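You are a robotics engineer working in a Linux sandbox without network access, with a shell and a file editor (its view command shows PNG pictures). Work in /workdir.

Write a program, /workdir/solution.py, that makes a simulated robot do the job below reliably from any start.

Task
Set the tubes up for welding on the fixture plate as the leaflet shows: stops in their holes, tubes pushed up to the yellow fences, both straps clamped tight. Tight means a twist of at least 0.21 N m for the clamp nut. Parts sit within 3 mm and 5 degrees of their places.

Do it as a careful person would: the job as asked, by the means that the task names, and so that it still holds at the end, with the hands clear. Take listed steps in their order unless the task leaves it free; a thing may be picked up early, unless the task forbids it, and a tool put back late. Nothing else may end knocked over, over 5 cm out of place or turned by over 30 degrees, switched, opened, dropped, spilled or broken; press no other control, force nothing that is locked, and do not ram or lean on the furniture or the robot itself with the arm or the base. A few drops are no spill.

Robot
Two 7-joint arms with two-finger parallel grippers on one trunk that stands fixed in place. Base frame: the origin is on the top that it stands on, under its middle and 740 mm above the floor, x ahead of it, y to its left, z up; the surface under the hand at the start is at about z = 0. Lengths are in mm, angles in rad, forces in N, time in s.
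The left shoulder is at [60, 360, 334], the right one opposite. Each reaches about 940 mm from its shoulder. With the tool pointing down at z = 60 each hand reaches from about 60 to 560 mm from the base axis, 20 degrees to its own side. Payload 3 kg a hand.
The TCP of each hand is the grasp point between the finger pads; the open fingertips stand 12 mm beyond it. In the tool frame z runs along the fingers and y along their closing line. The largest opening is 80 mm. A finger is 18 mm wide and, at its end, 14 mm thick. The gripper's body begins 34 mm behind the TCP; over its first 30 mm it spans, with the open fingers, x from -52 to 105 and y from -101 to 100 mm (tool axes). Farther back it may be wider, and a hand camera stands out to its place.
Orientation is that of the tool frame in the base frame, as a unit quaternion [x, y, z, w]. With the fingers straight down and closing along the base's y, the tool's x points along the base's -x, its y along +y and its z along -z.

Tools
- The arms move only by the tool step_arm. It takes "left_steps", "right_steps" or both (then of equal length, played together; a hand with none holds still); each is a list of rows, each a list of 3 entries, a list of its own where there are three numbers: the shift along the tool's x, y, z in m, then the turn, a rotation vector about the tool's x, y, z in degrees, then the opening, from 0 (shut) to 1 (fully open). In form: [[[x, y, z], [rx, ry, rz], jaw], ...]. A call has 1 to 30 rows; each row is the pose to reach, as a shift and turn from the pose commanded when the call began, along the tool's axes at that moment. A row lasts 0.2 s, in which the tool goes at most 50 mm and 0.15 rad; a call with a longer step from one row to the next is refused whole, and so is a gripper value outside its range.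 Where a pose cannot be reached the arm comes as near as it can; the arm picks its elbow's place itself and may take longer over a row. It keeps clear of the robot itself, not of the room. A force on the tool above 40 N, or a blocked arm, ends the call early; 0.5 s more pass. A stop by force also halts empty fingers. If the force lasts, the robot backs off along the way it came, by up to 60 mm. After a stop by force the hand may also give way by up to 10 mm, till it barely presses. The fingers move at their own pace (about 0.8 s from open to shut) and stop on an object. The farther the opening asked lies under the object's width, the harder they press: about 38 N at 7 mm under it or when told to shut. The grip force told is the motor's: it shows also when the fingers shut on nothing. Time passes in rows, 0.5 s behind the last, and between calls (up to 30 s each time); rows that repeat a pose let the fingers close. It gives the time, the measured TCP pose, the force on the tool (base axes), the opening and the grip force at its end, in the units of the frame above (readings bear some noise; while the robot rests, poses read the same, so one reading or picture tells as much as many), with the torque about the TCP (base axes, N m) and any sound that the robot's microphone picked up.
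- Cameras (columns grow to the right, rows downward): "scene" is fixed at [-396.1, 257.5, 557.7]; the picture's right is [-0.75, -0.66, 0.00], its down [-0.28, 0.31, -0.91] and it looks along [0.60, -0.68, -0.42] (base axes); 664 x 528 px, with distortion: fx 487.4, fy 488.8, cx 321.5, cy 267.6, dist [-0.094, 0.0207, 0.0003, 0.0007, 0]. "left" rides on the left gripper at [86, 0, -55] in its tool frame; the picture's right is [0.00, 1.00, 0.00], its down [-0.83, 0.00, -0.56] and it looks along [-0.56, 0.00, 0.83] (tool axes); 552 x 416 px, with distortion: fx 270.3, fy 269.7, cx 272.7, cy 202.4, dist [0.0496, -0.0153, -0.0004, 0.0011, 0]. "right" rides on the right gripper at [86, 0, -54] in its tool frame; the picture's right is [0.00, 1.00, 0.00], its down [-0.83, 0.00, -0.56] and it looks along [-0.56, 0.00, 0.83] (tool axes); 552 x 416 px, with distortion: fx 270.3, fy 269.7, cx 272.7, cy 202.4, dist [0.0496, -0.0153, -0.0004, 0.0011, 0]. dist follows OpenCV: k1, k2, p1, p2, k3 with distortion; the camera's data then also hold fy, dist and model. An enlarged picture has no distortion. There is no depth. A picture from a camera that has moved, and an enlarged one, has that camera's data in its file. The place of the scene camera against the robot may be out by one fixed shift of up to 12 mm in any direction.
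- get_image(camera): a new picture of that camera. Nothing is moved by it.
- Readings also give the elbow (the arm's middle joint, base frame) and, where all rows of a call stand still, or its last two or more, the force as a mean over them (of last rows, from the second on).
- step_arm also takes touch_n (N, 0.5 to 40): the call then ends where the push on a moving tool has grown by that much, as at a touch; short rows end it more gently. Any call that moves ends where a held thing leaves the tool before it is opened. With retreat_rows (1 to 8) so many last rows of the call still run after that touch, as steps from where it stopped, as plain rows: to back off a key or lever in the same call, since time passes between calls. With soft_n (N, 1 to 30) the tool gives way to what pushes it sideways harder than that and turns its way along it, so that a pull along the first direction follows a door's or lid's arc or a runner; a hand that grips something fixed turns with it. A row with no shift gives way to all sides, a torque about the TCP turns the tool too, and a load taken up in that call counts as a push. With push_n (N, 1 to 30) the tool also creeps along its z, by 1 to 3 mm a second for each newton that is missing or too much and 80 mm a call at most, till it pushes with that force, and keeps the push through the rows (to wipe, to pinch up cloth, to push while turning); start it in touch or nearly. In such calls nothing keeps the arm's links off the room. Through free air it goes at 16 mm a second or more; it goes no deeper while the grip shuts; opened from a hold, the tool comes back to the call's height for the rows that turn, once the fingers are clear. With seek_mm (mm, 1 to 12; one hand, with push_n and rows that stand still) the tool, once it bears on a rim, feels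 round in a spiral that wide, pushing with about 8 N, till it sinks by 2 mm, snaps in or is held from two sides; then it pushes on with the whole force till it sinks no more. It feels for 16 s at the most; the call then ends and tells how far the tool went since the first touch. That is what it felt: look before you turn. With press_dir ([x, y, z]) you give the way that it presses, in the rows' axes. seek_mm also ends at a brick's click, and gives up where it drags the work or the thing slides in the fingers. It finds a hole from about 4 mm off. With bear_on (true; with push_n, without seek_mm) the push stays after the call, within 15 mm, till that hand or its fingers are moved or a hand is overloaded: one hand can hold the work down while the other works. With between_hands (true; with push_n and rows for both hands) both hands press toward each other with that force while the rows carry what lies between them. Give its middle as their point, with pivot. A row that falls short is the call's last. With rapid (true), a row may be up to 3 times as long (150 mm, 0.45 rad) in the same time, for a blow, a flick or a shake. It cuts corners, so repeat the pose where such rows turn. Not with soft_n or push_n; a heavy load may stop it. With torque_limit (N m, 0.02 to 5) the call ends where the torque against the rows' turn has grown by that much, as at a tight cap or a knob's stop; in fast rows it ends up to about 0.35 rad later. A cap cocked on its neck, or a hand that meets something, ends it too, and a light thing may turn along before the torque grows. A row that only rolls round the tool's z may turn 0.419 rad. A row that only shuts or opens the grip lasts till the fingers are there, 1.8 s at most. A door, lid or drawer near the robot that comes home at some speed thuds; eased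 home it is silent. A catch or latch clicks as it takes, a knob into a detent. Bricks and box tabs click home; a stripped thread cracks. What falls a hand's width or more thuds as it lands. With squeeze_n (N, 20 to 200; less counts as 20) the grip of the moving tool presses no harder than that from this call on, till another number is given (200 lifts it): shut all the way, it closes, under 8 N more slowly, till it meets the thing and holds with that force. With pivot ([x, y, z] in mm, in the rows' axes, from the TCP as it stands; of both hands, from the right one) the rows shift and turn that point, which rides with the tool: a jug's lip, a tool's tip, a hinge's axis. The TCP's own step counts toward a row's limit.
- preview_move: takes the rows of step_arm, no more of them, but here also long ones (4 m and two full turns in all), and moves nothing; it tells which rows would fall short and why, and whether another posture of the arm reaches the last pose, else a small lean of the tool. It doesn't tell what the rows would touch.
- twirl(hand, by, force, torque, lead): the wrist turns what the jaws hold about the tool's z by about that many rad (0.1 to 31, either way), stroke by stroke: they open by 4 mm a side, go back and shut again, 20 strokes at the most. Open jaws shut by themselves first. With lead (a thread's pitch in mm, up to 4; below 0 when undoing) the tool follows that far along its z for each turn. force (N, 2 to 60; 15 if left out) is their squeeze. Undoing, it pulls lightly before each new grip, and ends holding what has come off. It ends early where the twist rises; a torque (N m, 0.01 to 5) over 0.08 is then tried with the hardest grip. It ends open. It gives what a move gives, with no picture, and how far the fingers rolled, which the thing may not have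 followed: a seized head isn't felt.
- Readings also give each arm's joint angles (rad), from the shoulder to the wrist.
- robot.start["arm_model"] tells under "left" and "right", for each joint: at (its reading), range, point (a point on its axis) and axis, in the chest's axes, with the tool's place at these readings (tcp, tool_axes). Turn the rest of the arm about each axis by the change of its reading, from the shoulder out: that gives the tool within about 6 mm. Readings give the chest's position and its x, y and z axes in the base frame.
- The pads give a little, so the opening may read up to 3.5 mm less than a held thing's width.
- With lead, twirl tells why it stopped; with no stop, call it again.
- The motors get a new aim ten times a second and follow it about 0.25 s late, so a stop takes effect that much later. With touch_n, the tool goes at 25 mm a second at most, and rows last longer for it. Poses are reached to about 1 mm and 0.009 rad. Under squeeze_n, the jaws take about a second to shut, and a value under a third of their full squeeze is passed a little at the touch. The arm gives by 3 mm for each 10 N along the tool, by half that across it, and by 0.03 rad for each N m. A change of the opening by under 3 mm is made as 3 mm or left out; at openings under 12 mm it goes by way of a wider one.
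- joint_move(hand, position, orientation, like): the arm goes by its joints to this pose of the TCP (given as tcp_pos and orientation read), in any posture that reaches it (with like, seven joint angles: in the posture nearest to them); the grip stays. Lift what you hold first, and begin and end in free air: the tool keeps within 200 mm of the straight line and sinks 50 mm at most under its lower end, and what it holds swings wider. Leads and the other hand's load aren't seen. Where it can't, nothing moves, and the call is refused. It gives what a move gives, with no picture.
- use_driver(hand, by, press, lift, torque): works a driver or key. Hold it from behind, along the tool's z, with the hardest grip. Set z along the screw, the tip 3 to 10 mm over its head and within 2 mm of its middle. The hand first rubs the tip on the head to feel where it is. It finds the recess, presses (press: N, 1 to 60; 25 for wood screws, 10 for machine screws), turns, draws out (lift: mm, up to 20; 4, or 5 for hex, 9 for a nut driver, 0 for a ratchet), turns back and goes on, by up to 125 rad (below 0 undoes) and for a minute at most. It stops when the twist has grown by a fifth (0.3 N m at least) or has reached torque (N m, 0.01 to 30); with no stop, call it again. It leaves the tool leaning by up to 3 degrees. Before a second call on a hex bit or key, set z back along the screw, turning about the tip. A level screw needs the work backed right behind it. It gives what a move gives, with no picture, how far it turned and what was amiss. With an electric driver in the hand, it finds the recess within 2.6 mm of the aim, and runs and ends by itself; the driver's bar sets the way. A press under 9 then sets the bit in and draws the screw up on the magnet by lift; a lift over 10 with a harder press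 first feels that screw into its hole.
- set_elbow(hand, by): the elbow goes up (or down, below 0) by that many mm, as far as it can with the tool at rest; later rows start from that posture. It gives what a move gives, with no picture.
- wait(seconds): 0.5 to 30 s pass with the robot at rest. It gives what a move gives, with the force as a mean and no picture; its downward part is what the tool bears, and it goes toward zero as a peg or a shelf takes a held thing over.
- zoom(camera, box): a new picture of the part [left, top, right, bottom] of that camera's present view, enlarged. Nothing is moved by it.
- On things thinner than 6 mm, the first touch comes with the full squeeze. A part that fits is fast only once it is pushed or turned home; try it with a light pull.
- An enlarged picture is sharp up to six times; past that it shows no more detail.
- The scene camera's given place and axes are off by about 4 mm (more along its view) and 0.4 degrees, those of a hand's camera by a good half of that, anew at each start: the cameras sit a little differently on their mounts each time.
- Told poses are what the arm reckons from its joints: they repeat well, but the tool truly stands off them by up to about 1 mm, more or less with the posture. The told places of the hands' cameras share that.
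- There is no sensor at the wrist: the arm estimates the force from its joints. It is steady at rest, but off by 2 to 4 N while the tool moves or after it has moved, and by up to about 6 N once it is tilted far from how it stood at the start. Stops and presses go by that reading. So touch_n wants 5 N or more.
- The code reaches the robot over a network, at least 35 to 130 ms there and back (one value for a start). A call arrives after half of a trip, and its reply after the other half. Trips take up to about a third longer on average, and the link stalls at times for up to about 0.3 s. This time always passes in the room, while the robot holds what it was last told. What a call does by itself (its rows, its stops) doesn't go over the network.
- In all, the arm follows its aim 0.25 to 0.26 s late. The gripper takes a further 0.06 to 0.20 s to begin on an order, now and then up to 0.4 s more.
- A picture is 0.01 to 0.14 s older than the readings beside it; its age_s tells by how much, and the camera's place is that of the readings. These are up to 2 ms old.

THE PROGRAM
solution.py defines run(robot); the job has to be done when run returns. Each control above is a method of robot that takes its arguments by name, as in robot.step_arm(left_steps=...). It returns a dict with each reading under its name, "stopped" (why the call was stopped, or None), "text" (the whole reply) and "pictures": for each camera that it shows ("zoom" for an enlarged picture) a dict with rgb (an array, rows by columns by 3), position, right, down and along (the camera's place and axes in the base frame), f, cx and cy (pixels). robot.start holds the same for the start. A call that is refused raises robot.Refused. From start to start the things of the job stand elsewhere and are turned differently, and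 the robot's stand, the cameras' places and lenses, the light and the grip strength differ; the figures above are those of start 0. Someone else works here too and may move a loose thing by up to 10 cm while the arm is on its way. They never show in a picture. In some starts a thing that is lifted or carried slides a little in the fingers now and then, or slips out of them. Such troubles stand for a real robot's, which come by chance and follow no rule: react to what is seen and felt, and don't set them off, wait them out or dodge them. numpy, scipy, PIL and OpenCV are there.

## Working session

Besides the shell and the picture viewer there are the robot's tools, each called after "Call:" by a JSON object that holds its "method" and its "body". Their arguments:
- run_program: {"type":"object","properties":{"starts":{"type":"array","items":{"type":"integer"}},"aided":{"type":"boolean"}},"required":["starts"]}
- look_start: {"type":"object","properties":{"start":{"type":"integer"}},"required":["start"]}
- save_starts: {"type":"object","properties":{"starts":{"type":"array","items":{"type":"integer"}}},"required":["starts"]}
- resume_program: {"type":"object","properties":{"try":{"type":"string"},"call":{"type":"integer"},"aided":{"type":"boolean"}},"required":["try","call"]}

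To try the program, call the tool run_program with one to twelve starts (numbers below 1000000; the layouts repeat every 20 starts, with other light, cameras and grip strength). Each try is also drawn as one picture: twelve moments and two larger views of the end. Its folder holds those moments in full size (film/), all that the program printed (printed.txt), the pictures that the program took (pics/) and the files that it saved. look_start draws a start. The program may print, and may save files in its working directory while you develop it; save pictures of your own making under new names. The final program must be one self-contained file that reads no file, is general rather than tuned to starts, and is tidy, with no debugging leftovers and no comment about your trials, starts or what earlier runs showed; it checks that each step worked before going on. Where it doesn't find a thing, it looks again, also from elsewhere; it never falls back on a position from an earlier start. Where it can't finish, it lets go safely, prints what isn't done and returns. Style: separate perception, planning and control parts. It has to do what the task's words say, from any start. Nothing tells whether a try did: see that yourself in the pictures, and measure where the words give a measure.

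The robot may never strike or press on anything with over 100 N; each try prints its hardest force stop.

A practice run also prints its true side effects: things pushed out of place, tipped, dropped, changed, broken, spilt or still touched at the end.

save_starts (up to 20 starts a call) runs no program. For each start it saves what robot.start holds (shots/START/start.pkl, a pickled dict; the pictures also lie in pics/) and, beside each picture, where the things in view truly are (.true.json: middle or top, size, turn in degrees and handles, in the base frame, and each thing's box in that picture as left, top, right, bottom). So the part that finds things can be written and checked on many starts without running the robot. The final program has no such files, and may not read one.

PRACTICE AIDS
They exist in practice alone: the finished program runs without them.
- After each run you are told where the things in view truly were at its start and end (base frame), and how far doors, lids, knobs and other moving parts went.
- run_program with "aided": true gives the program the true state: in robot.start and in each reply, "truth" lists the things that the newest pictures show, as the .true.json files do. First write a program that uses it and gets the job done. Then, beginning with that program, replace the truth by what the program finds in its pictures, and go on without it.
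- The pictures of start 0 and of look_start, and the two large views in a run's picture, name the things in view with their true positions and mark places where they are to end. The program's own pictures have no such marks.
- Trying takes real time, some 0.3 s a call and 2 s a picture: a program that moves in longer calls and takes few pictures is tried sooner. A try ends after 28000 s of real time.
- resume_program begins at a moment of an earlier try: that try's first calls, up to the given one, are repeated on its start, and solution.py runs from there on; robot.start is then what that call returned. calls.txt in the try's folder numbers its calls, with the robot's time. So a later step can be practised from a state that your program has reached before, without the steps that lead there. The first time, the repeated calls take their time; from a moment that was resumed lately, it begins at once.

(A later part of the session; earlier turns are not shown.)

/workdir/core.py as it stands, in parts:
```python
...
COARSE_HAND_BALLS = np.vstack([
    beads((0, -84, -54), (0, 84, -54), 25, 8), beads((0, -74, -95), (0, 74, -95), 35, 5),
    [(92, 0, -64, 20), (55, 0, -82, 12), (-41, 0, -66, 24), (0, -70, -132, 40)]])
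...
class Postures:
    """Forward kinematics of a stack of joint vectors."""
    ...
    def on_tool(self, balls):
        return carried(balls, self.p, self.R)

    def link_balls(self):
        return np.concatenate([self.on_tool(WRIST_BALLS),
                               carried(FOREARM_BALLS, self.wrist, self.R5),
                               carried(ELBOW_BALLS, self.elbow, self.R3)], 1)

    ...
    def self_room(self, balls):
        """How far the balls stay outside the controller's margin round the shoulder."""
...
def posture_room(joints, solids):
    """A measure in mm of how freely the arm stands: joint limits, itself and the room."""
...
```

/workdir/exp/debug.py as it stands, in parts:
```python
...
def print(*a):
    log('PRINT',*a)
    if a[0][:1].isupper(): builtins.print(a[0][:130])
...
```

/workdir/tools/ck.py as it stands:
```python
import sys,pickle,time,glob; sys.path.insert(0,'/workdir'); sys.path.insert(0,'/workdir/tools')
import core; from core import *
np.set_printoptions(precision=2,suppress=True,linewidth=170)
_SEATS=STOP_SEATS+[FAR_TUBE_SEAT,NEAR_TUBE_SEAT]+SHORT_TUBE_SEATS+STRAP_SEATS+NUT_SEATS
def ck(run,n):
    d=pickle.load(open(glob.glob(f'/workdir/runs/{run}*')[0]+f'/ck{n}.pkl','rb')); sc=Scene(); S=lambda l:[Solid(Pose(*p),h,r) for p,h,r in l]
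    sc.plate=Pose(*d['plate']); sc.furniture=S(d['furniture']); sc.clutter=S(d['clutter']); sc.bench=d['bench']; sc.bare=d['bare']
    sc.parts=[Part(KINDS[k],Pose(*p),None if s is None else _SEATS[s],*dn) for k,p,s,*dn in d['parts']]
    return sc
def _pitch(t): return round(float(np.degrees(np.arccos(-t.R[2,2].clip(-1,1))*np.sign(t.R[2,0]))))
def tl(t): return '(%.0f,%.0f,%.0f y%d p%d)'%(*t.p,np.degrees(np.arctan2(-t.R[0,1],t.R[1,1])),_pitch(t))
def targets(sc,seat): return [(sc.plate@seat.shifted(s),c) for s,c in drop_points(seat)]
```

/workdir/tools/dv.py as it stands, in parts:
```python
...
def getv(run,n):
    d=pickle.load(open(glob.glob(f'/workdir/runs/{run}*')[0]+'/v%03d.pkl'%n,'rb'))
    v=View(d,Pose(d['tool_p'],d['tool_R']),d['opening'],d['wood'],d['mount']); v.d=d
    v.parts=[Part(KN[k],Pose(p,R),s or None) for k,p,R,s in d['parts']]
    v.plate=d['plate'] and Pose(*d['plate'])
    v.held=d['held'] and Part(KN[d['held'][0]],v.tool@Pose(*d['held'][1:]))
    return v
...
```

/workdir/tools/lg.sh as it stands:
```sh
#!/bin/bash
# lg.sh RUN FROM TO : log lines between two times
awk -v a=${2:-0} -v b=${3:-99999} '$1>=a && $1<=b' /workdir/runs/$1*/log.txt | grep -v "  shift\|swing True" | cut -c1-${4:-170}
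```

```bash
cd /workdir; tools/lg.sh 035_start98 60 700 200 | grep -v "settle v.*stop m\|picked w 2[23]" | tail -90
```

```text
 165   held v17 m 0.84 s 0.60 d [0.26 0.02 0.71] deg [-0.02  0.03  0.  ] e 0.60
 170   descend gap 0.0 off [-0.14 -0.19] cmd [ 0.04  0.29 -0.14] deg 0.22 F [ 2.3  1.3 -0.3] 
 198   review v23 True 
 198 stock v23 10s [5, 2, 3, 2, 2] plate [ 314.54 -265.15   20.1 ] clutter []
 198 == put_in stop [-150.  -200.    11.5] ck3
 198 pick the stop at (90, -656) cost 0.6 0.2 0.4 (89,-656,29.0 y14 p-15) -> (165,-466,37.5 y104 p-15) open 40.0 40.0
 222   descend gap 0.5 off [-0.75  0.12] cmd [-0.55 -0.23  0.39] deg 0.32 F [ 2.  -1.2  0.3] 
 236   held v25 m 0.97 s 0.58 d [-0.26  0.05 -0.49] deg [-0.01 -0.11  0.  ] e 0.60
 241   descend gap 0.4 off [-0.28 -0.15] cmd [-0.22  0.05  0.06] deg 0.27 F [1.6 0.3 2. ] 
 244 == put_in stop [-50.  -50.   11.5] ck4
 244 pick the stop at (60, -579) cost 0.0 0.1 0.2 (60,-579,29.1 y15 p0) -> (265,-315,37.6 y29 p0) open 40.0 40.0
 251   descend gap 0.5 off [0.2 0.1] cmd [ 0.  -0.2 -0.1] deg 0.16 F [ 1.4 -0.5  1.2] 
 261   held v27 m 0.82 s 0.56 d [-0.17 -0.01 -0.1 ] deg [-0.02  0.02  0.  ] e 0.60
 264   play False [ 265.  -315.1   70.8] want [ 264.87 -314.88   53.  ] F [ 1.  -0.4 -0.5] in row 8 : the arm was blocked (arm near the robot's body)
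 264   play False [ 264.9 -315.    69.9] want [ 264.87 -314.88   53.  ] F [ 1.1 -0.2 -0.7] in row 2 : the arm was blocked (arm near the robot's body)
 264   descend gap 31.9 off [ 0.03 -0.12] cmd [ 0.03 -0.12 31.9 ] deg 0.11 F [ 1.1 -0.2 -0.7] in row 2 : the arm was blocked (arm near the robot's body)
 265   bear False {'seek_mm': 4} [ 264.9 -315.    69.9] F [ 1.16 -0.27 -0.66] in row 2 : the arm was blocked (arm near the robot's body)
 265 PRINT Looking again: the stop does not go down into its place.
 272   held v28 m 0.96 s 0.56 d [-0.14  0.12  0.03] deg [-0.02  0.04  0.  ] e 0.60
 277   play False [  68.1 -623.8   29.5] want [  68.13 -623.9    29.06] F [ 1.3  0.3 -0.2] in row 4 : changed by as much as was asked
 278   play True [  68.1 -623.9   29.5] want [  68.13 -623.9    29.06] F [ 1.3  0.2 -0.2] 
 278   descend gap -0.0 off [-0.27 -0.4 ] cmd [-0.23 -0.4  -0.47] deg 0.20 F [ 1.3  0.2 -0.2] 
 304   review v34 True 
 304 stock v34 12s [4, 2, 3, 2, 2] plate [ 314.54 -265.15   20.1 ] clutter []
 304 == put_in stop [-50.  -50.   11.5] ck5
 304 pick the stop at (68, -625) cost 0.0 0.2 0.2 (68,-625,29.1 y0 p0) -> (265,-315,37.6 y29 p0) open 40.0 40.0
 333   descend gap -0.2 off [-0.47 -0.17] cmd [-0.33 -0.33 -0.1 ] deg 0.34 F [ 1.3 -0.2 -0.4] 
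 343   held v36 m 0.96 s 0.56 d [-0.14  0.04  0.08] deg [-0.01 -0.    0.  ] e 0.60
 346   play False [ 264.  -314.9   66. ] want [ 264.28 -315.1    52.48] F [ 2.1 -0.1 -2.5] in row 9 : the arm was blocked (arm near the robot's body)
 347   play False [ 263.9 -315.1   64. ] want [ 264.28 -315.1    52.48] F [ 1.7  0.8 -2.4] in row 3 : the arm was blocked (arm near the robot's body)
 347   descend gap 26.5 off [-0.38 -0.  ] cmd [-0.38 -0.   26.52] deg 0.13 F [ 1.7  0.8 -2.4] in row 3 : the arm was blocked (arm near the robot's body)
 347   bear False {'seek_mm': 4} [ 263.9 -315.1   63.9] F [ 1.7  0.9 -2.4] in row 2 : the arm was blocked (arm near the robot's body)
 347 PRINT Looking again: the stop does not go down into its place.
 354   held v37 m 1.00 s 0.56 d [-0.17  0.07 -0.11] deg [-0.01  0.01  0.  ] e 0.60
 359   descend gap -0.1 off [-0.06 -0.59] cmd [-0.34  0.09 -0.04] deg 0.56 F [1.2 0.  0.5] 
 386   review v43 True 
 386 stock v43 11s [4, 2, 3, 2, 2] plate [ 314.54 -265.15   20.1 ] clutter [[-82.0, -617.0, 64.0]]
 386 == put_in stop [-50.  -50.   11.5] ck6
 386 pick the stop at (67, -601) cost 0.0 0.2 0.2 (67,-601,29.1 y0 p0) -> (265,-315,37.6 y29 p0) open 40.0 40.0
 408   descend gap -0.1 off [ 0.43 -0.07] cmd [ 0.27  0.17 -0.2 ] deg 0.16 F [1.2 0.3 0.3] 
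 418   held v45 m 1.00 s 0.54 d [-0.18  0.05 -0.08] deg [-0.  0. -0.] e 0.60
 420   play False [ 264.8 -314.8   69.6] want [ 265.09 -314.76   52.42] F [ 1.9  0.5 -1.4] in row 8 : the arm was blocked (arm near the robot's body)
 421   play False [ 264.9 -314.5   66. ] want [ 265.09 -314.76   52.42] F [ 1.8  0.4 -2. ] in row 3 : the arm was blocked (arm near the robot's body)
 421   descend gap 28.6 off [-0.19  0.26] cmd [-0.19  0.26 28.58] deg 0.19 F [ 1.8  0.4 -2. ] in row 3 : the arm was blocked (arm near the robot's body)
 422   bear False {'seek_mm': 4} [ 266.5 -314.5   63. ] F [ 2.02  0.67 -2.18] in row 3 : the arm was blocked (arm near the robot's body)
 422 PRINT Looking again: the stop does not go down into its place.
 429   held v46 m 0.70 s 0.60 d [0.55 0.06 2.43] deg [-0.   -0.01  0.  ] e 0.60
 434   play False [  68.7 -600.    32.7] want [  68.45 -600.01   31.11] F [ 0.3 -0.3  1.3] in row 4 : changed by as much as was asked
 435   play False [  68.7 -599.9   32.6] want [  68.45 -600.01   31.11] F [ 0.  -0.4  0.8] in row 2 : changed by as much as was asked
 435   descend gap 1.2 off [0.13 0.2 ] cmd [0.13 0.2  1.25] deg 0.25 F [ 0.  -0.4  0.8] in row 2 : changed by as much as was asked
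 461   review v52 True 
 461 stock v52 11s [4, 2, 3, 2, 2] plate [ 314.54 -265.15   20.1 ] clutter []
 461 == put_in stop [-50.  -50.   11.5] ck7
 461 pick the stop at (67, -600) cost 0.0 0.2 0.2 (67,-600,29.1 y0 p0) -> (265,-315,37.6 y29 p0) open 40.0 40.0
 485   descend gap 0.3 off [-0.44 -0.5 ] cmd [-0.36 -0.   -0.01] deg 0.46 F [ 0.6  0.9 -0.8] 
 488   play False [  67.8 -600.4   80.4] want [  67.77 -600.31   84.1 ] F [ 2.2  0.1 -0.7] in row 5 : the held thing left the tool
 488 PRINT Looking again: the stop is not in the fingers.
 512   review v59 True 
 512 stock v59 11s [4, 2, 3, 2, 2] plate [ 314.54 -265.15   20.1 ] clutter []
 512 == put_in stop [-50.  -50.   11.5] ck8
 512 pick the stop at (67, -604) cost 0.0 0.2 0.2 (67,-604,29.1 y0 p0) -> (265,-315,37.6 y29 p0) open 40.0 40.0
 534   descend gap -0.6 off [ 0.25 -0.12] cmd [-0.05  0.02 -0.4 ] deg 0.11 F [ 2.5  0.8 -0.6] 
 544   held v61 m 0.64 s 0.56 d [-0.24  0.05 -0.75] deg [-0.    0.05  0.  ] e 0.60
 549   play False [ 264.6 -314.8   37.2] want [ 265.   -314.72   36.01] F [ 1.9 -1.1  0.8] in row 8 : changed by as much as was asked
 550   play True [ 264.6 -314.7   37.2] want [ 265.   -314.72   36.01] F [ 2.4 -1.1  7.5] 
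 550   descend gap 0.9 off [-0.4   0.21] cmd [-0.    0.19 -0.25] deg 0.31 F [ 2.4 -1.1  7.5] 
 554 == put_in stop [ -50.  -100.    11.5] ck9
 554 pick the stop at (410, -513) cost 0.0 0.4 0.3 (410,-513,29.1 y134 p0) -> (265,-365,37.6 y44 p0) open 40.0 40.0
 568   descend gap 0.3 off [-0.08 -0.27] cmd [-0.02 -0.03  0.3 ] deg 0.35 F [ 1.9  0.1 -0.2] 
 580   held v63 m 1.00 s 0.54 d [-0.13  0.05 -0.24] deg [-0.01 -0.07  0.  ] e 0.60
 585   play False [ 265.  -365.1   37.9] want [ 264.59 -365.1    37.12] F [0.5 0.6 1.7] in row 9 : changed by as much as was asked
 586   play True [ 265.  -365.1   37.8] want [ 264.59 -365.1    37.12] F [2.2 0.3 9. ] 
 586   descend gap 0.1 off [ 0.51 -0.05] cmd [ 0.09 -0.05 -0.54] deg 0.32 F [2.2 0.3 9. ] 
 590 == put_in stop [ -50.  -200.    11.5] ck10
 590 freeing the stop at (409, -558) Transfer the stop at (409, -558) 2s
 590 pick the stop at (409, -558) cost 2.0 1.5 0.3 (409,-558,18.1 y-3 p0) -> (68,-648,18.1 y0 p0) open 30.0 40.0
 603   descend gap 0.0 off [0.77 0.66] cmd [ 0.43  0.04 -0.  ] deg 0.17 F [1.7 0.1 0.8] 
 612   held v65 m 1.00 s 0.52 d [-0.11 -0.1  -0.04] deg [-0.   -0.03  0.01] e 0.60
 617   descend gap 0.5 off [ 0.1  -0.13] cmd [0.2  0.03 0.26] deg 0.37 F [1.5 0.4 0.4] 
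 620 pick the stop at (69, -647) cost 2.3 0.1 0.1 (60,-647,19.6 y0 p-34) -> (263,-472,40.3 y-105 p56) open 40.0 40.0
 626   swing False [-1.08  0.04 -0.67  2.88  1.11  0.69 -2.79] [-1.45 -0.07 -1.25  2.78 -1.17  0.01 -0.66] stopped (right hand): the force on the tool passed its limit at 44 N (the readings are from a
 626 PRINT Looking again: the arm was stopped on its way: stopped (right hand): the force on the tool passed its limit at 44 N (the readings are from after the stop); the commanded pose is now the mea
 629   swing False [-0.96 -0.43 -0.84  2.85 -0.62  1.08 -0.33] [-1.45 -0.1  -1.23  2.79 -1.14  0.04 -0.57] stopped (right hand): the force on the tool passed its limit at 46 N (the readings are from a
 629 PRINT Once more: the arm was stopped on its way: stopped (right hand): the force on the tool passed its limit at 46 N (the readings are from after the stop); the commanded pose is now the measure
 631   swing False [-0.96 -0.45 -0.83  2.86 -0.61  1.1  -0.29] [-1.46 -0.14 -1.19  2.8  -1.13  0.1  -0.5 ] stopped (right hand): the force on the tool passed its limit at 41 N (the readings are from a
 631 PRINT Once more: the arm was stopped on its way: stopped (right hand): the force on the tool passed its limit at 41 N (the readings are from after the stop); the commanded pose is now the measure
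 632   swing False [-0.96 -0.46 -0.8   2.87 -0.6   1.13 -0.25] [-1.46 -0.16 -1.16  2.81 -1.11  0.14 -0.44] stopped (right hand): the force on the tool passed its limit at 41 N (the readings are from a
 632 PRINT Once more: the arm was stopped on its way: stopped (right hand): the force on the tool passed its limit at 41 N (the readings are from after the stop); the commanded pose is now the measure
 632 PRINT The job is not finished: the hand cannot get free.
 632 PRINT Not done: put in (stop), put in (stop), put in (long tube), push home (long tube), put in (long tube), push back (long tube), put in (short tube), put in (short tube), put in (short tube), 
```

```bash
cd /workdir && export OMP_NUM_THREADS=1 && cat src/45_paths.py; tail -8 runs/035_start98/calls.txt | cut -c1-420; ls runs/035_start98/film
```

```text
# ======================================================================================
# Planning: clearances, postures and paths
# ======================================================================================

FAR = 80.0               # clearances beyond this do not matter
JOINT_WEIGHT = np.array([1.0, 1.0, 0.8, 1.0, 0.6, 0.6, 0.4])
SMOOTH_STEP = np.array([0.8, 0.3, 0.8, 0.3, 0.5, 0.4, 0.35])
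NO_LOAD = np.zeros((0, 4))
TRAVEL_ROOM = 28.0
EXPLORATIONS = 1200
UNFOLDED = np.array([1.9, 1.3])      # angles of the elbow and of the wrist
ANY_LOOSE_PART = block((-2000, 2000), (-2000, 2000), (-100, 25))


def clearances(balls, solids):
    """For each stack of balls, its least distance to each of the solids."""
    points, radius = balls[..., :3], balls[..., 3]
    columns, reach = np.ascontiguousarray(points.transpose(0, 2, 1)), radius.max(initial=0) + FAR
    low, high = columns.min(2) - reach, columns.max(2) + reach
    room = np.full((len(balls), len(solids)), FAR)
    for k, solid in enumerate(solids):
        lower, upper = solid.bounds()
        near = ((high > lower) & (low < upper)).all(1)
        if near.any():
            room[near, k] = (solid.distance(points[near]) - radius[near]).min(1)
    return room


def clearance(balls, solids):
    return clearances(balls, solids).min(1, initial=FAR)


def hand_clearance(tools, opening, solids):
    """Least distance of the hand from the solids, at each tool pose."""
    balls = carried(hand_balls(opening, True), np.array([t.p for t in tools]),
                    np.array([t.R for t in tools]))
    return clearance(balls, solids)


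def posture_room(joints, solids):
    """A measure in mm of how freely the arm stands: joint limits, itself and the room."""
    arm = Postures(joints)
    links = arm.link_balls()
    moving = np.concatenate([links[:, :-len(ELBOW_BALLS)], arm.on_tool(COARSE_HAND_BALLS)], 1)
    return np.minimum.reduce([250 * (arm.joint_room() - 0.03), arm.self_room(moving),
                              clearance(links, solids) - 12])


def joint_distance(a, b):
    return np.linalg.norm((a - b) * JOINT_WEIGHT, axis=-1)


def awkwardness(joints):
    """Grows as the elbow leaves its place above the shoulder and as the base turns back."""
    elbow = Postures(joints).elbow - SHOULDER
    return 0.01 * (327 - elbow[:, 2]) + np.maximum(np.abs(joints[:, [0, 2]]) - 1.5, 0).sum(1)


def postures_along(tools, solids):
    """Postures at the first pose from which the arm can pass smoothly through the rest.

    Returns them with the least room that is left on the way.
    """
    joints, room = None, None
    for tool in reversed(tools):
        here = inverse_kinematics(tool)
        if not len(here):
            return here, np.zeros(0)
        free = posture_room(here, solids)
        if joints is not None:
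            follows = (np.abs(here[:, None] - joints[None]) < SMOOTH_STEP).all(-1)
            free = np.minimum(free, np.where(follows, room[None], -1.0).max(1))
        joints, room = here[free > 0], free[free > 0]
        if not len(joints):
            break
    return joints, room


def roll_range(joints, opening, solids):
    """By how much the hand is free to roll back and on about its own axis."""
    rolls = np.arange(-36, 37) / 10
    arm = Postures(joints + np.outer(rolls, np.eye(7)[6]))
    room = np.minimum.reduce([
        clearance(arm.on_tool(hand_balls(opening, True)), solids + ROBOT_SOLIDS),
        arm.self_room(arm.on_tool(COARSE_HAND_BALLS)),
        np.minimum(arm.q - JOINT_LOW, JOINT_HIGH - arm.q)[:, 6] * 10 - 7])
    blocked = np.r_[-3.7, rolls[room < min(2.0, room[36])], 3.7]
    return blocked[blocked < 0].max() + 0.1, blocked[blocked > 0].min() - 0.1


class PathFinder:
    """Finds a joint-space path through free air for the arm and what it holds."""

    def __init__(self, solids, opening, load, start, goal):
        self.solids = [s for s in solids if s not in ROBOT_SOLIDS] + [ANY_LOOSE_PART]
        self.shape = np.vstack([hand_balls(opening, False), load])
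        self.start, self.goal = start, goal
        self.ends = [(q, *(v[0] for v in self.room(Postures(q)))) for q in (start, goal)]
        self.rng = np.random.default_rng(0)

    def room(self, arm):
        everything = np.concatenate([arm.on_tool(self.shape), arm.link_balls()], 1)
        own = np.minimum(arm.self_room(everything[:, :-len(ELBOW_BALLS)]),
                         clearance(everything, ROBOT_SOLIDS))
        return clearances(everything, self.solids), own

    def allowed(self, joints):
        """Which postures keep their distance; near the path's ends, as much as those do."""
        arm = Postures(joints)
        room, own = self.room(arm)
        wanted, wanted_own = TRAVEL_ROOM, 3.0
        for end, end_room, end_own in self.ends:
            away = joint_distance(arm.q, end)
            wanted = np.minimum(wanted, end_room - 3 - 0.3 * abs(end_room) + 20 * away[:, None])
            wanted_own = np.minimum(wanted_own, end_own - 1 + 10 * away)
        return ((room >= wanted).all(1) & (own >= wanted_own) & (arm.joint_room() > 0.02)
                & (arm.R[:, 2, 2] < -0.2) & (arm.p[:, 2] < 560))

    @staticmethod
    def line(a, b):
        return np.linspace(a, b, int(np.abs(b - a).max() / 0.04) + 2)[1:]

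    def is_clear(self, a, b):
        line = self.line(a, b)
        return self.allowed(line[::-5]).all() and self.allowed(line).all()

    def random_posture(self, spread):
        """One near the direct way, with the arm unfolded more or less."""
        joints = self.start + np.clip(self.rng.uniform(-0.3, 1.3), 0, 1) * (self.goal - self.start)
        joints[[3, 5]] += self.rng.uniform(-0.5, 1, 2).clip(0) * (UNFOLDED - joints[[3, 5]])
        return np.clip(joints + self.rng.normal(0, spread, 7), JOINT_LOW + 0.1, JOINT_HIGH - 0.1)

    def via_points(self, count):
        """Postures round the direct way, with the tool lifted and drawn away from the foot."""
        found = [self.start]
        for _ in range(count):
            joints = self.random_posture(0.15)
            tool = Postures(joints).tool()
            tool.p += unit((tool.p - SHOULDER) * (1, 1, 0)) * self.rng.uniform(-40, 80)
            tool.p[2] = max(tool.p[2], 90) + self.rng.uniform(0, 100)
            options = inverse_kinematics(tool, joints[6] + np.linspace(-0.6, 0.6, 7))
            if len(options):
                found.append(options[joint_distance(options, joints).argmin()])
        return list(np.array(found)[self.allowed(np.array(found))][1:])

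    def grow(self, tree, target):
        """Extends a tree of branches toward a posture; True if it gets there."""
        branch = tree[joint_distance(np.array([b[-1] for b in tree]), target).argmin()]
        line = self.line(branch[-1], target)
        for begin in range(0, len(line), 8):
            piece = line[begin:begin + 8]
            free = np.cumprod(self.allowed(piece)).sum()
            if free:
                branch = branch + [piece[free - 1]]
                tree.append(branch)
            if free < len(piece):
                return False
        return True

    def explore(self):
        """Grows trees from both ends till they meet; returns the postures on the way."""
        one, other = [[self.start]], [[self.goal]]
        for _ in range(EXPLORATIONS):
            one, other = sorted((other, one), key=len) if self.rng.random() < 0.7 else (other, one)
            self.grow(one, self.random_posture(self.rng.uniform(0.1, 0.9)))
            if self.grow(other, one[-1][-1]):
                return one[-1][1:] + other[-1][1:-1]
        return []

    def shortest(self, vias):
        """The shortest chain of clear legs over some of the via points, or None."""
        nodes, checked = np.array([self.start, self.goal] + vias), {}
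        cost = joint_distance(nodes[:, None], nodes[None]) + 0.25
        while True:
            _, before = dijkstra(cost, indices=0, return_predecessors=True)
            if before[1] < 0:
                return None
            chain = [1]
            while chain[0] != 0:
                chain.insert(0, before[chain[0]])
            for i, j in zip(chain, chain[1:]):
                if (i, j) not in checked:
                    checked[i, j] = self.is_clear(nodes[i], nodes[j])
                if not checked[i, j]:
                    cost[i, j] = cost[j, i] = 0
                    break
            else:
                return [q for i, j in zip(chain, chain[1:]) for q in split_leg(nodes[i], nodes[j])]

    def find(self):
        """The way points of a clear path, or None."""
        return (self.shortest([]) or self.shortest(self.via_points(40))
                or self.shortest(self.explore()))


def split_leg(a, b):
    """Way points of a leg, so close that the tool strays little from the lines between them."""
    p = Postures(np.linspace(a, b, 9)).p
    line = unit(p[-1] - p[0] + 1e-6)
    stray = np.linalg.norm(np.cross(p - p[0], line), axis=1).max()
    if stray < 130 and p[:, 2].min() > min(p[0, 2], p[-1, 2]) - 30:
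        return [b]
    return split_leg(a, (a + b) / 2) + split_leg((a + b) / 2, b)

322 620.2 s step_arm
323 622.0 s joint_move
324 624.7 s joint_move
325 626.5 s joint_move
326 627.9 s step_arm
327 629.4 s joint_move
328 630.9 s joint_move
329 632.3 s joint_move
00_0s.png
01_25s.png
02_52s.png
03_93s.png
04_116s.png
05_157s.png
06_211s.png
07_264s.png
08_333s.png
09_420s.png
10_530s.png
11_632s.png
```

View /workdir/runs/035_start98/film.png

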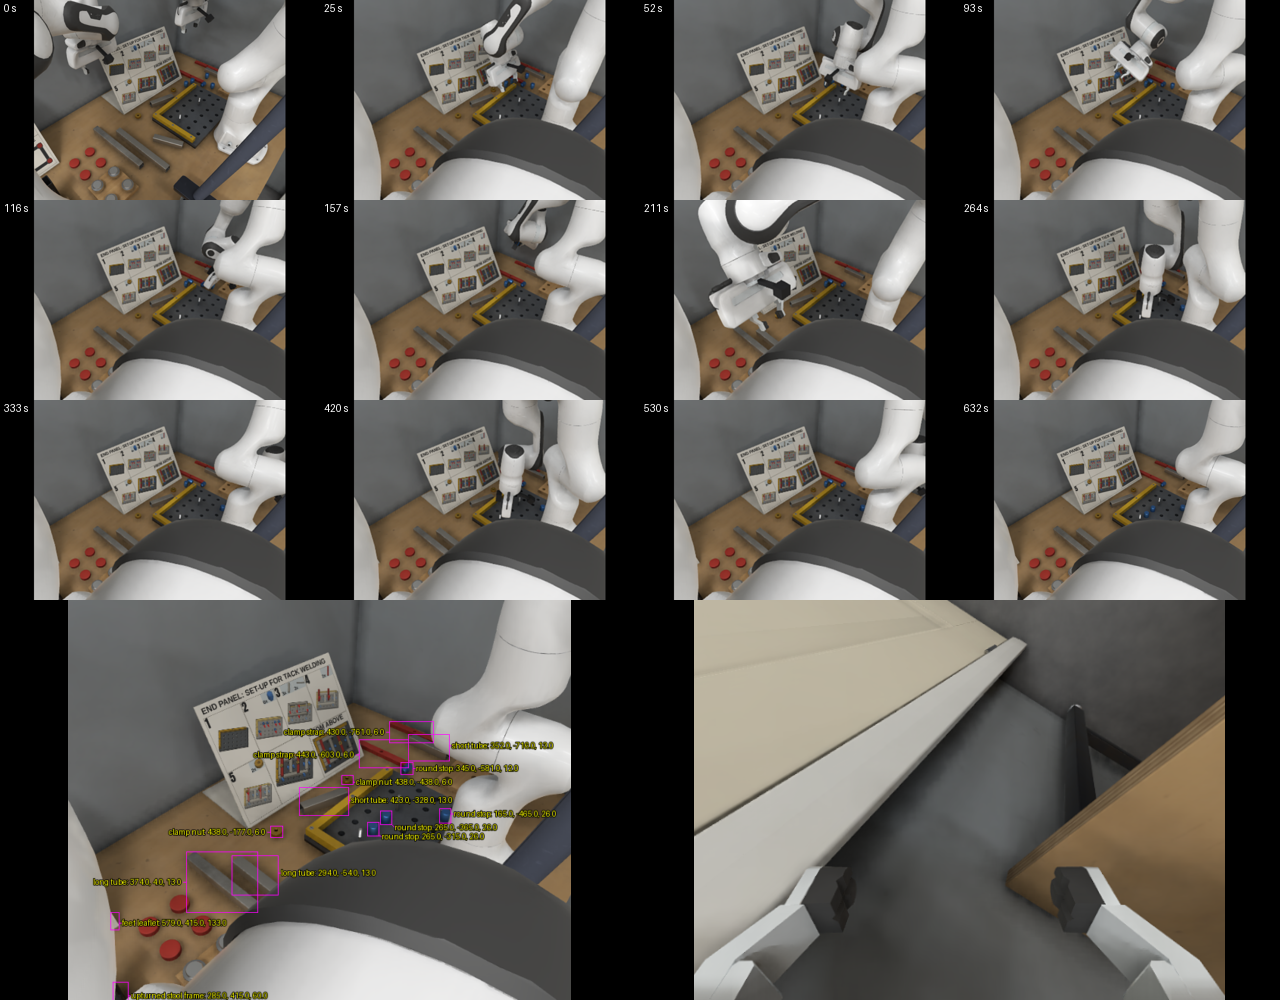

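```bash
cd /workdir && export OMP_NUM_THREADS=1 && grep -n "def wall_solids" -A12 src/35_survey.py; python3 - <<'EOF'
import sys; sys.path.insert(0,'/workdir/tools')
from ck import *
from dv import getv
sc=ck('035_start98',10); sc=sc[0] if isinstance(sc,tuple) else sc
print(sc.bench)
for q in ([-1.45,-0.07,-1.25,2.78,-1.17,0.01,-0.66],[-1.46,-0.16,-1.16,2.81,-1.11,0.14,-0.44],[-1.08,0.04,-0.67,2.88,1.11,0.69,-2.79]):
    a=Postures(np.array(q)); print('tcp',a.p.round(),'wrist',a.wrist.round(),'elbow',a.elbow.round(),a.R[0].round(2).tolist())
    B=np.hstack([a.link_balls(),a.on_tool(COARSE_HAND_BALLS)])[0]
    k=np.argsort(B[:,1]-B[:,3])[:4]; print(B[k].round().tolist()); k=np.argsort(B[:,0]-B[:,3])[:3]; print(B[k].round().tolist())
for n in (27,36,45,61,63):
    v=getv('035_start98',n); q=v.d['q']; a=Postures(q); print(n,q.round(2),posture_room(q[None],[]),a.self_room(a.link_balls()[:,:-3]))
EOF
```

```text
201:def wall_solids(bench):
202-    back, right = bench[0][1] + WALL_GAP, bench[1][0] - WALL_GAP
203-    return [block((-2000, 2000), (right - 500, right), (0, 2000)),
204-            block((back, back + 500), (-2000, 2000), (0, 2000))]
205-
206-
207-def on_bench(bench, margin):
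208-    (near, back), (right, left) = bench
209-    return np.outer((MAP_X > near + margin) & (MAP_X < back - margin),
210-                    (MAP_Y > right + margin) & (MAP_Y < left - margin))
211-
212-
213-def find_leaflets(views, bench, known):
[[-100.   694.1]
 [-795.5  398. ]]
tcp [[-267. -616.  152.]] wrist [[-207. -487.  327.]] elbow [[ -17. -373.  651.]] [[-0.63, 0.71, -0.31], [0.78, 0.59, -0.21], [0.04, -0.37, -0.93]]
[[-310.0, -655.0, 233.0, 25.0], [-290.0, -640.0, 268.0, 35.0], [-275.0, -630.0, 300.0, 40.0], [-292.0, -640.0, 224.0, 25.0]]
[[-310.0, -655.0, 233.0, 25.0], [-290.0, -640.0, 268.0, 35.0], [-304.0, -531.0, 215.0, 20.0]]
tcp [[-241. -627.  151.]] wrist [[-187. -504.  332.]] elbow [[ -17. -351.  651.]] [[-0.45, 0.85, -0.27], [0.89, 0.41, -0.17], [-0.04, -0.32, -0.95]]
[[-297.0, -652.0, 230.0, 25.0], [-204.0, -652.0, 215.0, 24.0], [-278.0, -641.0, 265.0, 35.0], [-264.0, -633.0, 299.0, 40.0]]
[[-297.0, -652.0, 230.0, 25.0], [-278.0, -641.0, 265.0, 35.0], [-264.0, -633.0, 299.0, 40.0]]
tcp [[  60. -646.   74.]] wrist [[  13. -616.  292.]] elbow [[  51. -452.  647.]] [[-0.83, -0.0, 0.56], [-0.0, 1.0, 0.0], [-0.56, -0.0, -0.83]]
[[-14.0, -716.0, 184.0, 40.0], [7.0, -720.0, 153.0, 35.0], [30.0, -730.0, 119.0, 25.0], [40.0, -705.0, 311.0, 42.0]]
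[[-83.0, -646.0, 286.0, 46.0], [-63.0, -646.0, 257.0, 46.0], [-43.0, -646.0, 228.0, 46.0]]
27 [ 1.5  0.2 -1.5  2.9 -2.4 -0.4  1.8] [9.] [9.]
36 [ 1.4  0.2 -1.5  2.9 -2.4 -0.4  1.9] [15.9] [15.9]
45 [ 1.4  0.2 -1.5  2.9 -2.4 -0.4  1.9] [11.9] [11.9]
61 [ 1.4  0.2 -1.5  2.9 -2.4 -0.3  1.9] [15.] [15.]
63 [-1.1  0.2  1.3  2.8  2.6 -0.3 -3.3] [18.] [18.]
```

```bash
cd /workdir; grep -n "PRINT\|== put_in\|== tighten" runs/035_start73/log.txt | cut -c1-130 | sed -n 7,60p; tools/lg.sh 035_start73 255 560 180 | grep -v "  settle" | head -70
```

```text
54: 224 == put_in long tube [ 25.5 -99.5  12.5] ck7
69: 268 PRINT Looking again: the fingers met something beside the long tube at (369, -475).
93: 325 PRINT Looking again: the long tube at (374, -527) does not go home.
111: 410 == put_in long tube [-123.5  -99.5   12.5] ck8
135: 490 == put_in short tube [-49.   25.5  12.5] ck9
144: 524 == put_in short tube [-49.  -75.   12.5] ck10
152: 557 == put_in short tube [ -49.  -225.    12.5] ck11
180: 640 PRINT Planning anew: the short tube at (315, -587) is not down in its place.
222: 761 PRINT Looking again: a part has left its place.
225: 781 == put_in stop [-150.  -200.    11.5] ck12
261: 907 PRINT Looking again: the short tube at (316, -588) is no longer there.
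264: 929 == put_in stop [-150.  -200.    11.5] ck13
286:1013 PRINT Planning anew: the stop at (209, -571) lies otherwise than it seemed.
287:1013 == put_in stop [-150.  -200.    11.5] ck14
304:1056 PRINT Looking again: no stop can be gripped.
307:1091 == put_in stop [-150.  -200.    11.5] ck15
316:1124 PRINT Looking again: the stop sits askew in the fingers.
322:1163 == put_in stop [-150.  -200.    11.5] ck16
333:1213 == put_in stop [ -50.  -200.    11.5] ck17
349:1271 == put_in stop [ -50.  -250.    11.5] ck18
420:1484 == put_in short tube [-49.  -75.   12.5] ck19
428:1521 == put_in short tube [ -49.  -225.    12.5] ck20
468:1643 == put_in strap [-50.   0.  31.] ck21
478:1679 == put_in strap [ -50. -150.   31.] ck22
490:1721 == put_in nut [-50.   0.  43.] ck23
498:1758 == tighten
505:1914 == put_in nut [ -50. -150.   43.] ck24
513:1948 == tighten
525:2124 PRINT The tubes are set up and both straps are clamped.
 259   inspect v27 long tube [-21.17 -10.58   0.  ] deg -0.19
 259 shove {} 0.0 the long tube at (369, -475) [ 0.04 10.65 -0.  ] (369,-631,39.1 y89 p0) cost 0.1
 267   play False [ 368.4 -630.2   57.8] want [ 368.78 -630.61   43.06] F [-0.3  0.5 -1.2] in row 12 : changed by as much as was asked
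 268   play False [ 368.8 -630.5   57.9] want [ 368.78 -630.61   43.06] F [ 0.6  0.2 -0.8] in row 3 : changed by as much as was asked
 268   descend gap 18.8 off [0.02 0.11] cmd [ 0.02  0.11 18.84] deg 0.12 F [ 0.6  0.2 -0.8] in row 3 : changed by as much as was asked
 268 PRINT Looking again: the fingers met something beside the long tube at (369, -475).
 299   review v33 True lo(-39.8,-13.4,0.3)
 299 stock v33 10s [0, 1, 3, 2, 2] plate [ 364.97 -365.03   20.06] clutter [[376.0, -79.0, 74.0], [443.0, -76.0, 62.0]]
 316   inspect v34 long tube [-16.17 -61.91   0.  ] deg 0.04
 318   inspect v35 long tube [-16.03 -61.93   0.  ] deg -0.17
 320   inspect v36 long tube [-15.96 -61.89   0.  ] deg -0.13
 321   inspect v37 long tube [-16.02 -62.     0.  ] deg -0.14
 323   inspect v38 long tube [-16.01 -61.95   0.  ] deg -0.17
 324   inspect v39 long tube [-15.92 -61.98   0.  ] deg -0.12
 325   inspect v40 long tube [-16.03 -62.     0.  ] deg -0.15
 325 PRINT Looking again: the long tube at (374, -527) does not go home.
 350   review v46 True lo(-16.4,-61.9,0.1)
 350 stock v46 11s [0, 1, 3, 2, 2] plate [ 364.97 -365.03   20.06] clutter []
 365   inspect v47 long tube [-16.06 -61.96   0.  ] deg -0.14
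 365 shove {} 0.0 the long tube at (374, -526) [ 0.15 61.99 -0.  ] (374,-682,39.1 y89 p0) cost 0.2
 375   descend gap 0.4 off [ 0.16 -0.31] cmd [ 0.04 -0.19  0.06] deg 0.37 F [-1.2  1.3 -2.3] 
 380   play True [ 374.4 -611.7   39.9] want [ 374.21 -609.8    39.06] F [ 0.8 -5.2  0.5] 
 387   inspect v48 long tube [-14.5   -0.29  -0.  ] deg -0.18
 387 shove {} 0.0 the long tube at (376, -465) [14.49 -0.05  0.  ] (345,-465,39.1 y0 p0) cost 0.5
 399   descend gap 0.2 off [ 0.12 -0.28] cmd [-0.12 -0.12  0.06] deg 0.30 F [-0.1  0.6  0. ] 
 401   play True [ 368.5 -465.1   39.3] want [ 370.17 -464.8    39.06] F [-6.3  0.5 -1. ] 
 410   inspect v49 long tube [-0.2  -0.48 -0.  ] deg -0.28
 410 == put_in long tube [-123.5  -99.5   12.5] ck8
 410 pick the long tube at (411, -92) cost 0.0 0.2 0.3 (411,-92,20.1 y2 p0) -> (261,-474,40.1 y90 p0) open 41.0 41.0
 421   descend gap -0.1 off [0.35 0.35] cmd [ 0.05  0.75 -0.04] deg 0.17 F [-1.5  1.1  0.5] 
 424   picked w 25.5 F [-0.7  0.5 -3.8]
 437   held v51 m 0.82 s 0.33 d [-0.   -0.07 -0.83] deg [-0.01  0.12  0.09] e 0.60
 442   play False [ 260.8 -472.5   40.3] want [ 261.19 -472.13   38.74] F [-1.3  2.1 -4.7] in row 6 : changed by as much as was asked
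 443   play True [ 261.3 -472.2   39.9] want [ 261.19 -472.13   38.74] F [-2.5  1.9  3.4] 
 443   descend gap 0.7 off [-0.2   0.77] cmd [-0.31  0.83 -0.43] deg 0.25 F [-2.5  1.9  3.4] 
 453   inspect v52 long tube [20.12 -9.33  0.  ] deg 0.21
 453 shove {'firmly': False} 66 the long tube at (262, -474) [-21.92  -0.    -0.  ] (287,-465,39.1 y-179 p0) cost 1.2
 464   descend gap -0.3 off [-0.13 -0.37] cmd [-0.37 -0.24 -0.34] deg 0.16 F [-0.9  1.1  0.2] 
 466   play True [ 262.4 -464.6   39. ] want [ 262.37 -464.53   39.06] F [ 0.9  1.  -0.1] 
 469   creep left -0.47 cmd -0.81 deg -0.00 F [ 1.9  1.5 -1.1]
 476   inspect v53 long tube [-2.93 -9.51  0.  ] deg 0.40
 490   review v56 True lo(-0.2,-0.6,0.1) lo(-2.5,-9.6,0.0)
 490 == put_in short tube [-49.   25.5  12.5] ck9
 490 pick the short tube at (210, -233) cost 3.4 0.1 2.9 (233,-227,29.1 y-164 p0) -> (291,-340,54.6 y0 p0) open 41.0 41.0
 506   descend gap -0.3 off [0.15 0.06] cmd [ 0.35 -0.06 -0.24] deg 0.49 F [-0.5  2.6  0.5] 
 508   picked w 25.1 F [-1.5  0.9 -2.4]
 515   held v58 m 0.83 s 0.62 d [ 0.21 -0.   -0.25] deg [ 0.   -0.41  0.06] e 0.68
 521   descend gap 0.2 off [ 0.49 -0.5 ] cmd [ 0.41 -0.5   0.32] deg 0.36 F [-0.9  1.9 -2. ] 
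 524 == put_in short tube [-49.  -75.   12.5] ck10
 524 pick the short tube at (469, -213) cost 1.4 0.2 1.9 (445,-214,20.1 y1 p0) -> (291,-440,40.1 y0 p0) open 41.0 41.0
 537   descend gap 0.0 off [0.15 0.21] cmd [0.55 0.19 0.46] deg 0.23 F [-1.1  2.5 -0.9] 
 540   picked w 25.1 F [ 0.7  1.3 -1.6]
 548   held v60 m 0.94 s 0.38 d [ 0.17 -0.14  0.07] deg [-0.02 -0.22 -0.02] e 1.00
 554   descend gap 0.2 off [0.72 0.88] cmd [-0.12  0.23 -0.44] deg 0.34 F [-1.5 -0.1  0.4] 
 557 == put_in short tube [ -49.  -225.    12.5] ck11
 557 freeing the strap at (464, -757) Transfer the strap at (464, -757) 0s
 557 freeing the short tube at (459, -812) Transfer the strap at (464, -757) 2s
 557 pick the strap at (464, -757) cost 0.0 1.3 0.3 (464,-757,14.1 y2 p0) -> (92,-648,14.1 y90 p0) open 28.0 38.0
```

```bash
cd /workdir; tools/lg.sh 035_start73 610 1650 170 | grep -v "  settle\|descend gap -\?[01]\.\|picked w\|  held v.* m [01]\.[06-9]\|  play \|^....\s*freeing" | head -120
```

```text
 625   descend gap 11.7 off [0.23 0.27] cmd [ 0.23  0.27 11.68] deg 0.62 F [ 1.2  1.3 -1.5] in row 10 : changed by as much as was asked
 640 PRINT Planning anew: the short tube at (315, -587) is not down in its place.
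 645   inspect v70 long tube [-1.32 -0.42  0.  ] deg 0.45
 645 shove {} 0.0 the long tube at (389, -465) [1.32 0.01 0.  ] (359,-490,39.1 y0 p0) cost 0.8
 665   inspect v71 long tube [-1.18 -0.63  0.  ] deg 0.45
 665 shove {} 0.0 the long tube at (389, -465) [1.18 0.01 0.  ] (359,-490,39.1 y0 p0) cost 0.8
 685   inspect v72 long tube [-1.4  -0.61  0.  ] deg 0.40
 685 shove {} 0.0 the long tube at (389, -465) [1.41 0.01 0.  ] (359,-490,39.1 y0 p0) cost 0.8
 705   inspect v73 long tube [-1.4  -0.53  0.  ] deg 0.39
 705 shove {} 0.0 the long tube at (389, -465) [1.4  0.01 0.  ] (359,-490,39.1 y0 p0) cost 0.8
 726   inspect v74 long tube [-1.38 -0.58  0.  ] deg 0.41
 728   inspect v75 long tube [ -0.12 -10.75   0.  ] deg 0.21
 728 shove {'firmly': False} 66 the long tube at (241, -475) [-1.68 -0.   -0.  ] (272,-445,39.1 y-179 p0) cost 0.1
 740   creep left -0.07 cmd 0.04 deg -0.00 F [1.7 0.1 0. ]
 747   inspect v76 long tube [ -1.78 -10.53   0.  ] deg -0.06
 761   review v79 False lo(-0.1,-0.5,0.1) lo(-1.8,-10.8,0.2) sh(0.4,-5.2,0.1) sh(-0.2,0.4,0.1) sh(0.4,1.7,2.8)
 761 PRINT Looking again: a part has left its place.
 781   review v85 True lo(-0.6,-0.7,0.0) lo(-2.1,-10.6,0.0) sh(0.2,-4.4,0.1) sh(0.3,1.2,0.0) sh(0.2,1.7,2.0)
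 781 stock v85 12s [3, 0, 0, 2, 2] plate [ 364.97 -365.03   20.06] clutter []
 781 == put_in stop [-150.  -200.    11.5] ck12
 799   inspect v86 long tube [ -1.71 -10.77  -0.  ] deg -0.11
 799 shove {} 0.0 the long tube at (240, -475) [ 0.02 10.77  0.  ] (239,-636,39.1 y179 p0) cost 0.2
 818   inspect v87 long tube [-0.84 -2.09  0.  ] deg 0.04
 818 shove {} 0.0 the long tube at (241, -467) [-0.    2.09  0.  ] (238,-627,39.1 y-179 p0) cost 0.5
 840   inspect v88 long tube [-0.78 -0.19  0.  ] deg -0.06
 840 pick the short tube at (316, -439) cost 1.4 1.3 0.3 (340,-439,40.1 y179 p0) -> (284,-192,20.1 y0 p0) open 41.0 41.0
 884 pick the short tube at (316, -588) cost 0.0 0.1 0.4 (316,-588,40.1 y-1 p0) -> (500,-120,20.1 y0 p0) open 41.0 41.0
 907 PRINT Looking again: the short tube at (316, -588) is no longer there.
 929   review v97 True lo(-0.4,-0.1,0.0) lo(-1.1,-0.4,0.1) sh(0.4,-2.0,0.1)
 929 stock v97 11s [3, 0, 2, 2, 2] plate [ 364.97 -365.03   20.06] clutter []
 929 == put_in stop [-150.  -200.    11.5] ck13
 929 pick the short tube at (314, -581) cost 0.0 0.0 0.4 (315,-581,52.8 y-9 p12) -> (500,-120,20.1 y0 p0) open 41.0 41.0
 974   inspect v100 long tube [-0.94 -0.17  0.  ] deg 0.05
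 974 pick the stop at (346, -542) cost 4.0 0.1 0.2 (348,-548,38.1 y15 p0) -> (446,-216,18.1 y-90 p0) open 50.5 50.5
1002 pick the stop at (186, -572) cost 2.0 0.2 1.3 (186,-572,36.1 y0 p0) -> (215,-565,44.6 y0 p0) open 40.0 40.0
1013 PRINT Planning anew: the stop at (209, -571) lies otherwise than it seemed.
1013 == put_in stop [-150.  -200.    11.5] ck14
1018   inspect v104 long tube [-1.54 -0.48  0.  ] deg 0.59
1018 shove {} 0.0 the long tube at (240, -465) [1.54 0.02 0.  ] (204,-465,41.0 y-89 p15) cost 1.1
1039   inspect v105 long tube [ 0.76 -0.44  0.  ] deg 0.44
1039 shove {} 0.0 the long tube at (242, -465) [-0.76 -0.01 -0.  ] (273,-465,39.1 y-179 p0) cost 0.2
1056   inspect v106 long tube [-0.23 -0.49  0.  ] deg 0.49
1056 PRINT Looking again: no stop can be gripped.
1091   review v112 True lo(-0.3,-0.5,0.1) lo(-0.7,-0.5,0.5) sh(0.2,-1.7,0.0)
1091 stock v112 10s [3, 0, 2, 2, 2] plate [ 364.97 -365.03   20.06] clutter [[-34.0, -655.0, 62.0]]
1091 == put_in stop [-150.  -200.    11.5] ck15
1107   inspect v113 long tube [-0.19 -0.56  0.  ] deg 0.41
1107 pick the stop at (201, -570) cost 2.0 0.2 0.6 (201,-570,36.1 y0 p0) -> (215,-565,44.6 y0 p0) open 40.0 40.0
1124   held v115 m 0.40 s 0.60 d [-0.46 -0.02 -2.79] deg [0.01 0.03 0.  ] e 0.60
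1124 PRINT Looking again: the stop sits askew in the fingers.
1130   held v116 m 0.30 s 0.60 d [-0.3  -0.02 -1.93] deg [-0.01 -0.    0.  ] e 0.60
1163   review v122 True lo(0.0,-0.6,0.2) lo(-0.4,-0.4,0.6) sh(0.6,-1.4,0.5)
1163 stock v122 10s [3, 0, 2, 2, 2] plate [ 364.97 -365.03   20.06] clutter []
1163 == put_in stop [-150.  -200.    11.5] ck16
1178   inspect v123 long tube [-0.21 -0.19  0.  ] deg 0.39
1178 pick the stop at (451, -207) cost 2.3 0.5 2.0 (460,-206,19.5 y-176 p-34) -> (207,-565,40.2 y-179 p56) open 40.0 40.0
1213 == put_in stop [ -50.  -200.    11.5] ck17
1213 pick the stop at (161, -144) cost 2.0 0.2 0.2 (161,-144,18.1 y-1 p0) -> (452,-216,18.1 y180 p0) open 40.0 40.0
1244 pick the stop at (452, -215) cost 2.3 1.7 0.3 (461,-215,21.5 y-180 p-37) -> (315,-574,40.4 y-89 p53) open 40.0 40.0
1271 == put_in stop [ -50.  -250.    11.5] ck18
1271 pick the stop at (495, -640) cost 6.2 2.5 0.2 (498,-634,16.8 y-176 p15) -> (446,-211,15.7 y-90 p0) open 50.5 50.5
1297 pick the stop at (452, -215) cost 2.3 0.8 0.3 (461,-215,19.5 y180 p-34) -> (311,-622,40.2 y-119 p56) open 40.0 40.0
1322   held v133 m 0.57 s 0.50 d [-0.37  0.09  0.15] deg [ 0.01 -0.    0.01] e 0.60
1335   inspect v134 long tube [-1.28 -0.43  0.  ] deg 0.44
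1335 shove {} 0.0 the long tube at (389, -465) [1.28 0.01 0.  ] (359,-465,39.1 y0 p0) cost 0.3
1354   inspect v135 long tube [-1.34 -0.57  0.  ] deg 0.21
1354 shove {} 0.0 the long tube at (389, -465) [1.34 0.01 0.  ] (359,-465,39.1 y0 p0) cost 0.3
1374   inspect v136 long tube [-1.37 -0.54  0.  ] deg 0.40
1374 shove {} 0.0 the long tube at (389, -465) [1.37 0.01 0.  ] (359,-465,39.1 y0 p0) cost 0.3
1392   inspect v137 long tube [-1.39 -0.48  0.  ] deg 0.50
1392 shove {} 0.0 the long tube at (389, -465) [1.4  0.01 0.  ] (359,-465,39.1 y0 p0) cost 0.3
1411   inspect v138 long tube [-1.3  -0.38  0.  ] deg 0.46
1413   inspect v139 long tube [-0.36 -0.53  0.  ] deg 0.40
1413 shove {'firmly': False} 66 the long tube at (241, -465) [-1.44 -0.   -0.  ] (272,-465,39.1 y-179 p0) cost 0.2
1424   creep left 0.23 cmd 0.20 deg 0.11 F [ 2.   1.  -0.5]
1432   inspect v140 long tube [-1.19 -0.55  0.  ] deg -0.07
1432 shove {'firmly': False} 66 the long tube at (240, -465) [-0.61 -0.   -0.  ] (271,-465,39.1 y-179 p0) cost 0.1
1444   creep left 0.23 cmd 0.11 deg 0.11 F [ 0.3  0.5 -0.8]
1451   inspect v141 long tube [-1.35 -0.55  0.  ] deg 0.05
1451 shove {'firmly': False} 66 the long tube at (240, -465) [-0.45 -0.   -0.  ] (271,-465,39.1 y-179 p0) cost 0.1
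1463   creep left 0.33 cmd 0.20 deg 0.11 F [ 0.9 -0.1 -0.4]
1470   inspect v142 long tube [-1.52 -0.42  0.  ] deg 0.00
1484   review v145 True lo(-0.2,-0.7,0.1) lo(-1.6,-0.5,0.1) sh(-0.1,-1.9,0.2)
1484 == put_in short tube [-49.  -75.   12.5] ck19
1484 pick the short tube at (309, -191) cost 1.4 0.3 1.9 (285,-191,20.1 y0 p0) -> (291,-440,40.1 y0 p0) open 41.0 41.0
1521 == put_in short tube [ -49.  -225.    12.5] ck20
1521 pick the short tube at (501, -119) cost 1.4 0.3 1.9 (477,-119,20.1 y0 p0) -> (291,-590,40.1 y0 p0) open 41.0 41.0
1564   review v152 True lo(-0.1,-0.6,0.1) lo(-2.0,-1.7,0.1) sh(0.4,-3.4,0.4) sh(-0.0,-0.8,0.1) sh(-1.3,0.5,0.2)
1568   inspect v153 short tube [-0.15 -3.41 -0.  ] deg 0.60
1568 shove {} 0.0 the short tube at (316, -343) [-0.04  3.4  -0.  ] (339,-378,46.1 y-179 p0) cost 1.5
1588   inspect v154 short tube [-0.02 -0.44 -0.  ] deg 0.17
1591   inspect v155 long tube [-1.91 -1.54 -0.  ] deg 0.27
1591 shove {} 0.0 the long tube at (240, -466) [-0.01  1.53  0.  ] (237,-627,39.1 y-179 p0) cost 0.5
1608   inspect v156 long tube [-1.87 -0.34  0.  ] deg 0.26
1608 shove {} 0.0 the long tube at (240, -465) [1.87 0.01 0.  ] (204,-465,41.0 y-89 p15) cost 1.1
1628   inspect v157 long tube [-0.1  -0.21  0.  ] deg -0.14
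1643   review v160 True lo(-0.1,-0.7,0.2) lo(-0.3,-0.2,0.2) sh(0.4,-0.8,0.0) sh(0.1,-0.8,0.1) sh(-0.1,0.4,0.1)
1643 == put_in strap [-50.   0.  31.] ck21
1643 pick the strap at (91, -649) cost 0.0 0.3 0.2 (91,-649,14.1 y90 p0) -> (315,-365,59.1 y0 p0) open 38.0 38.0
```

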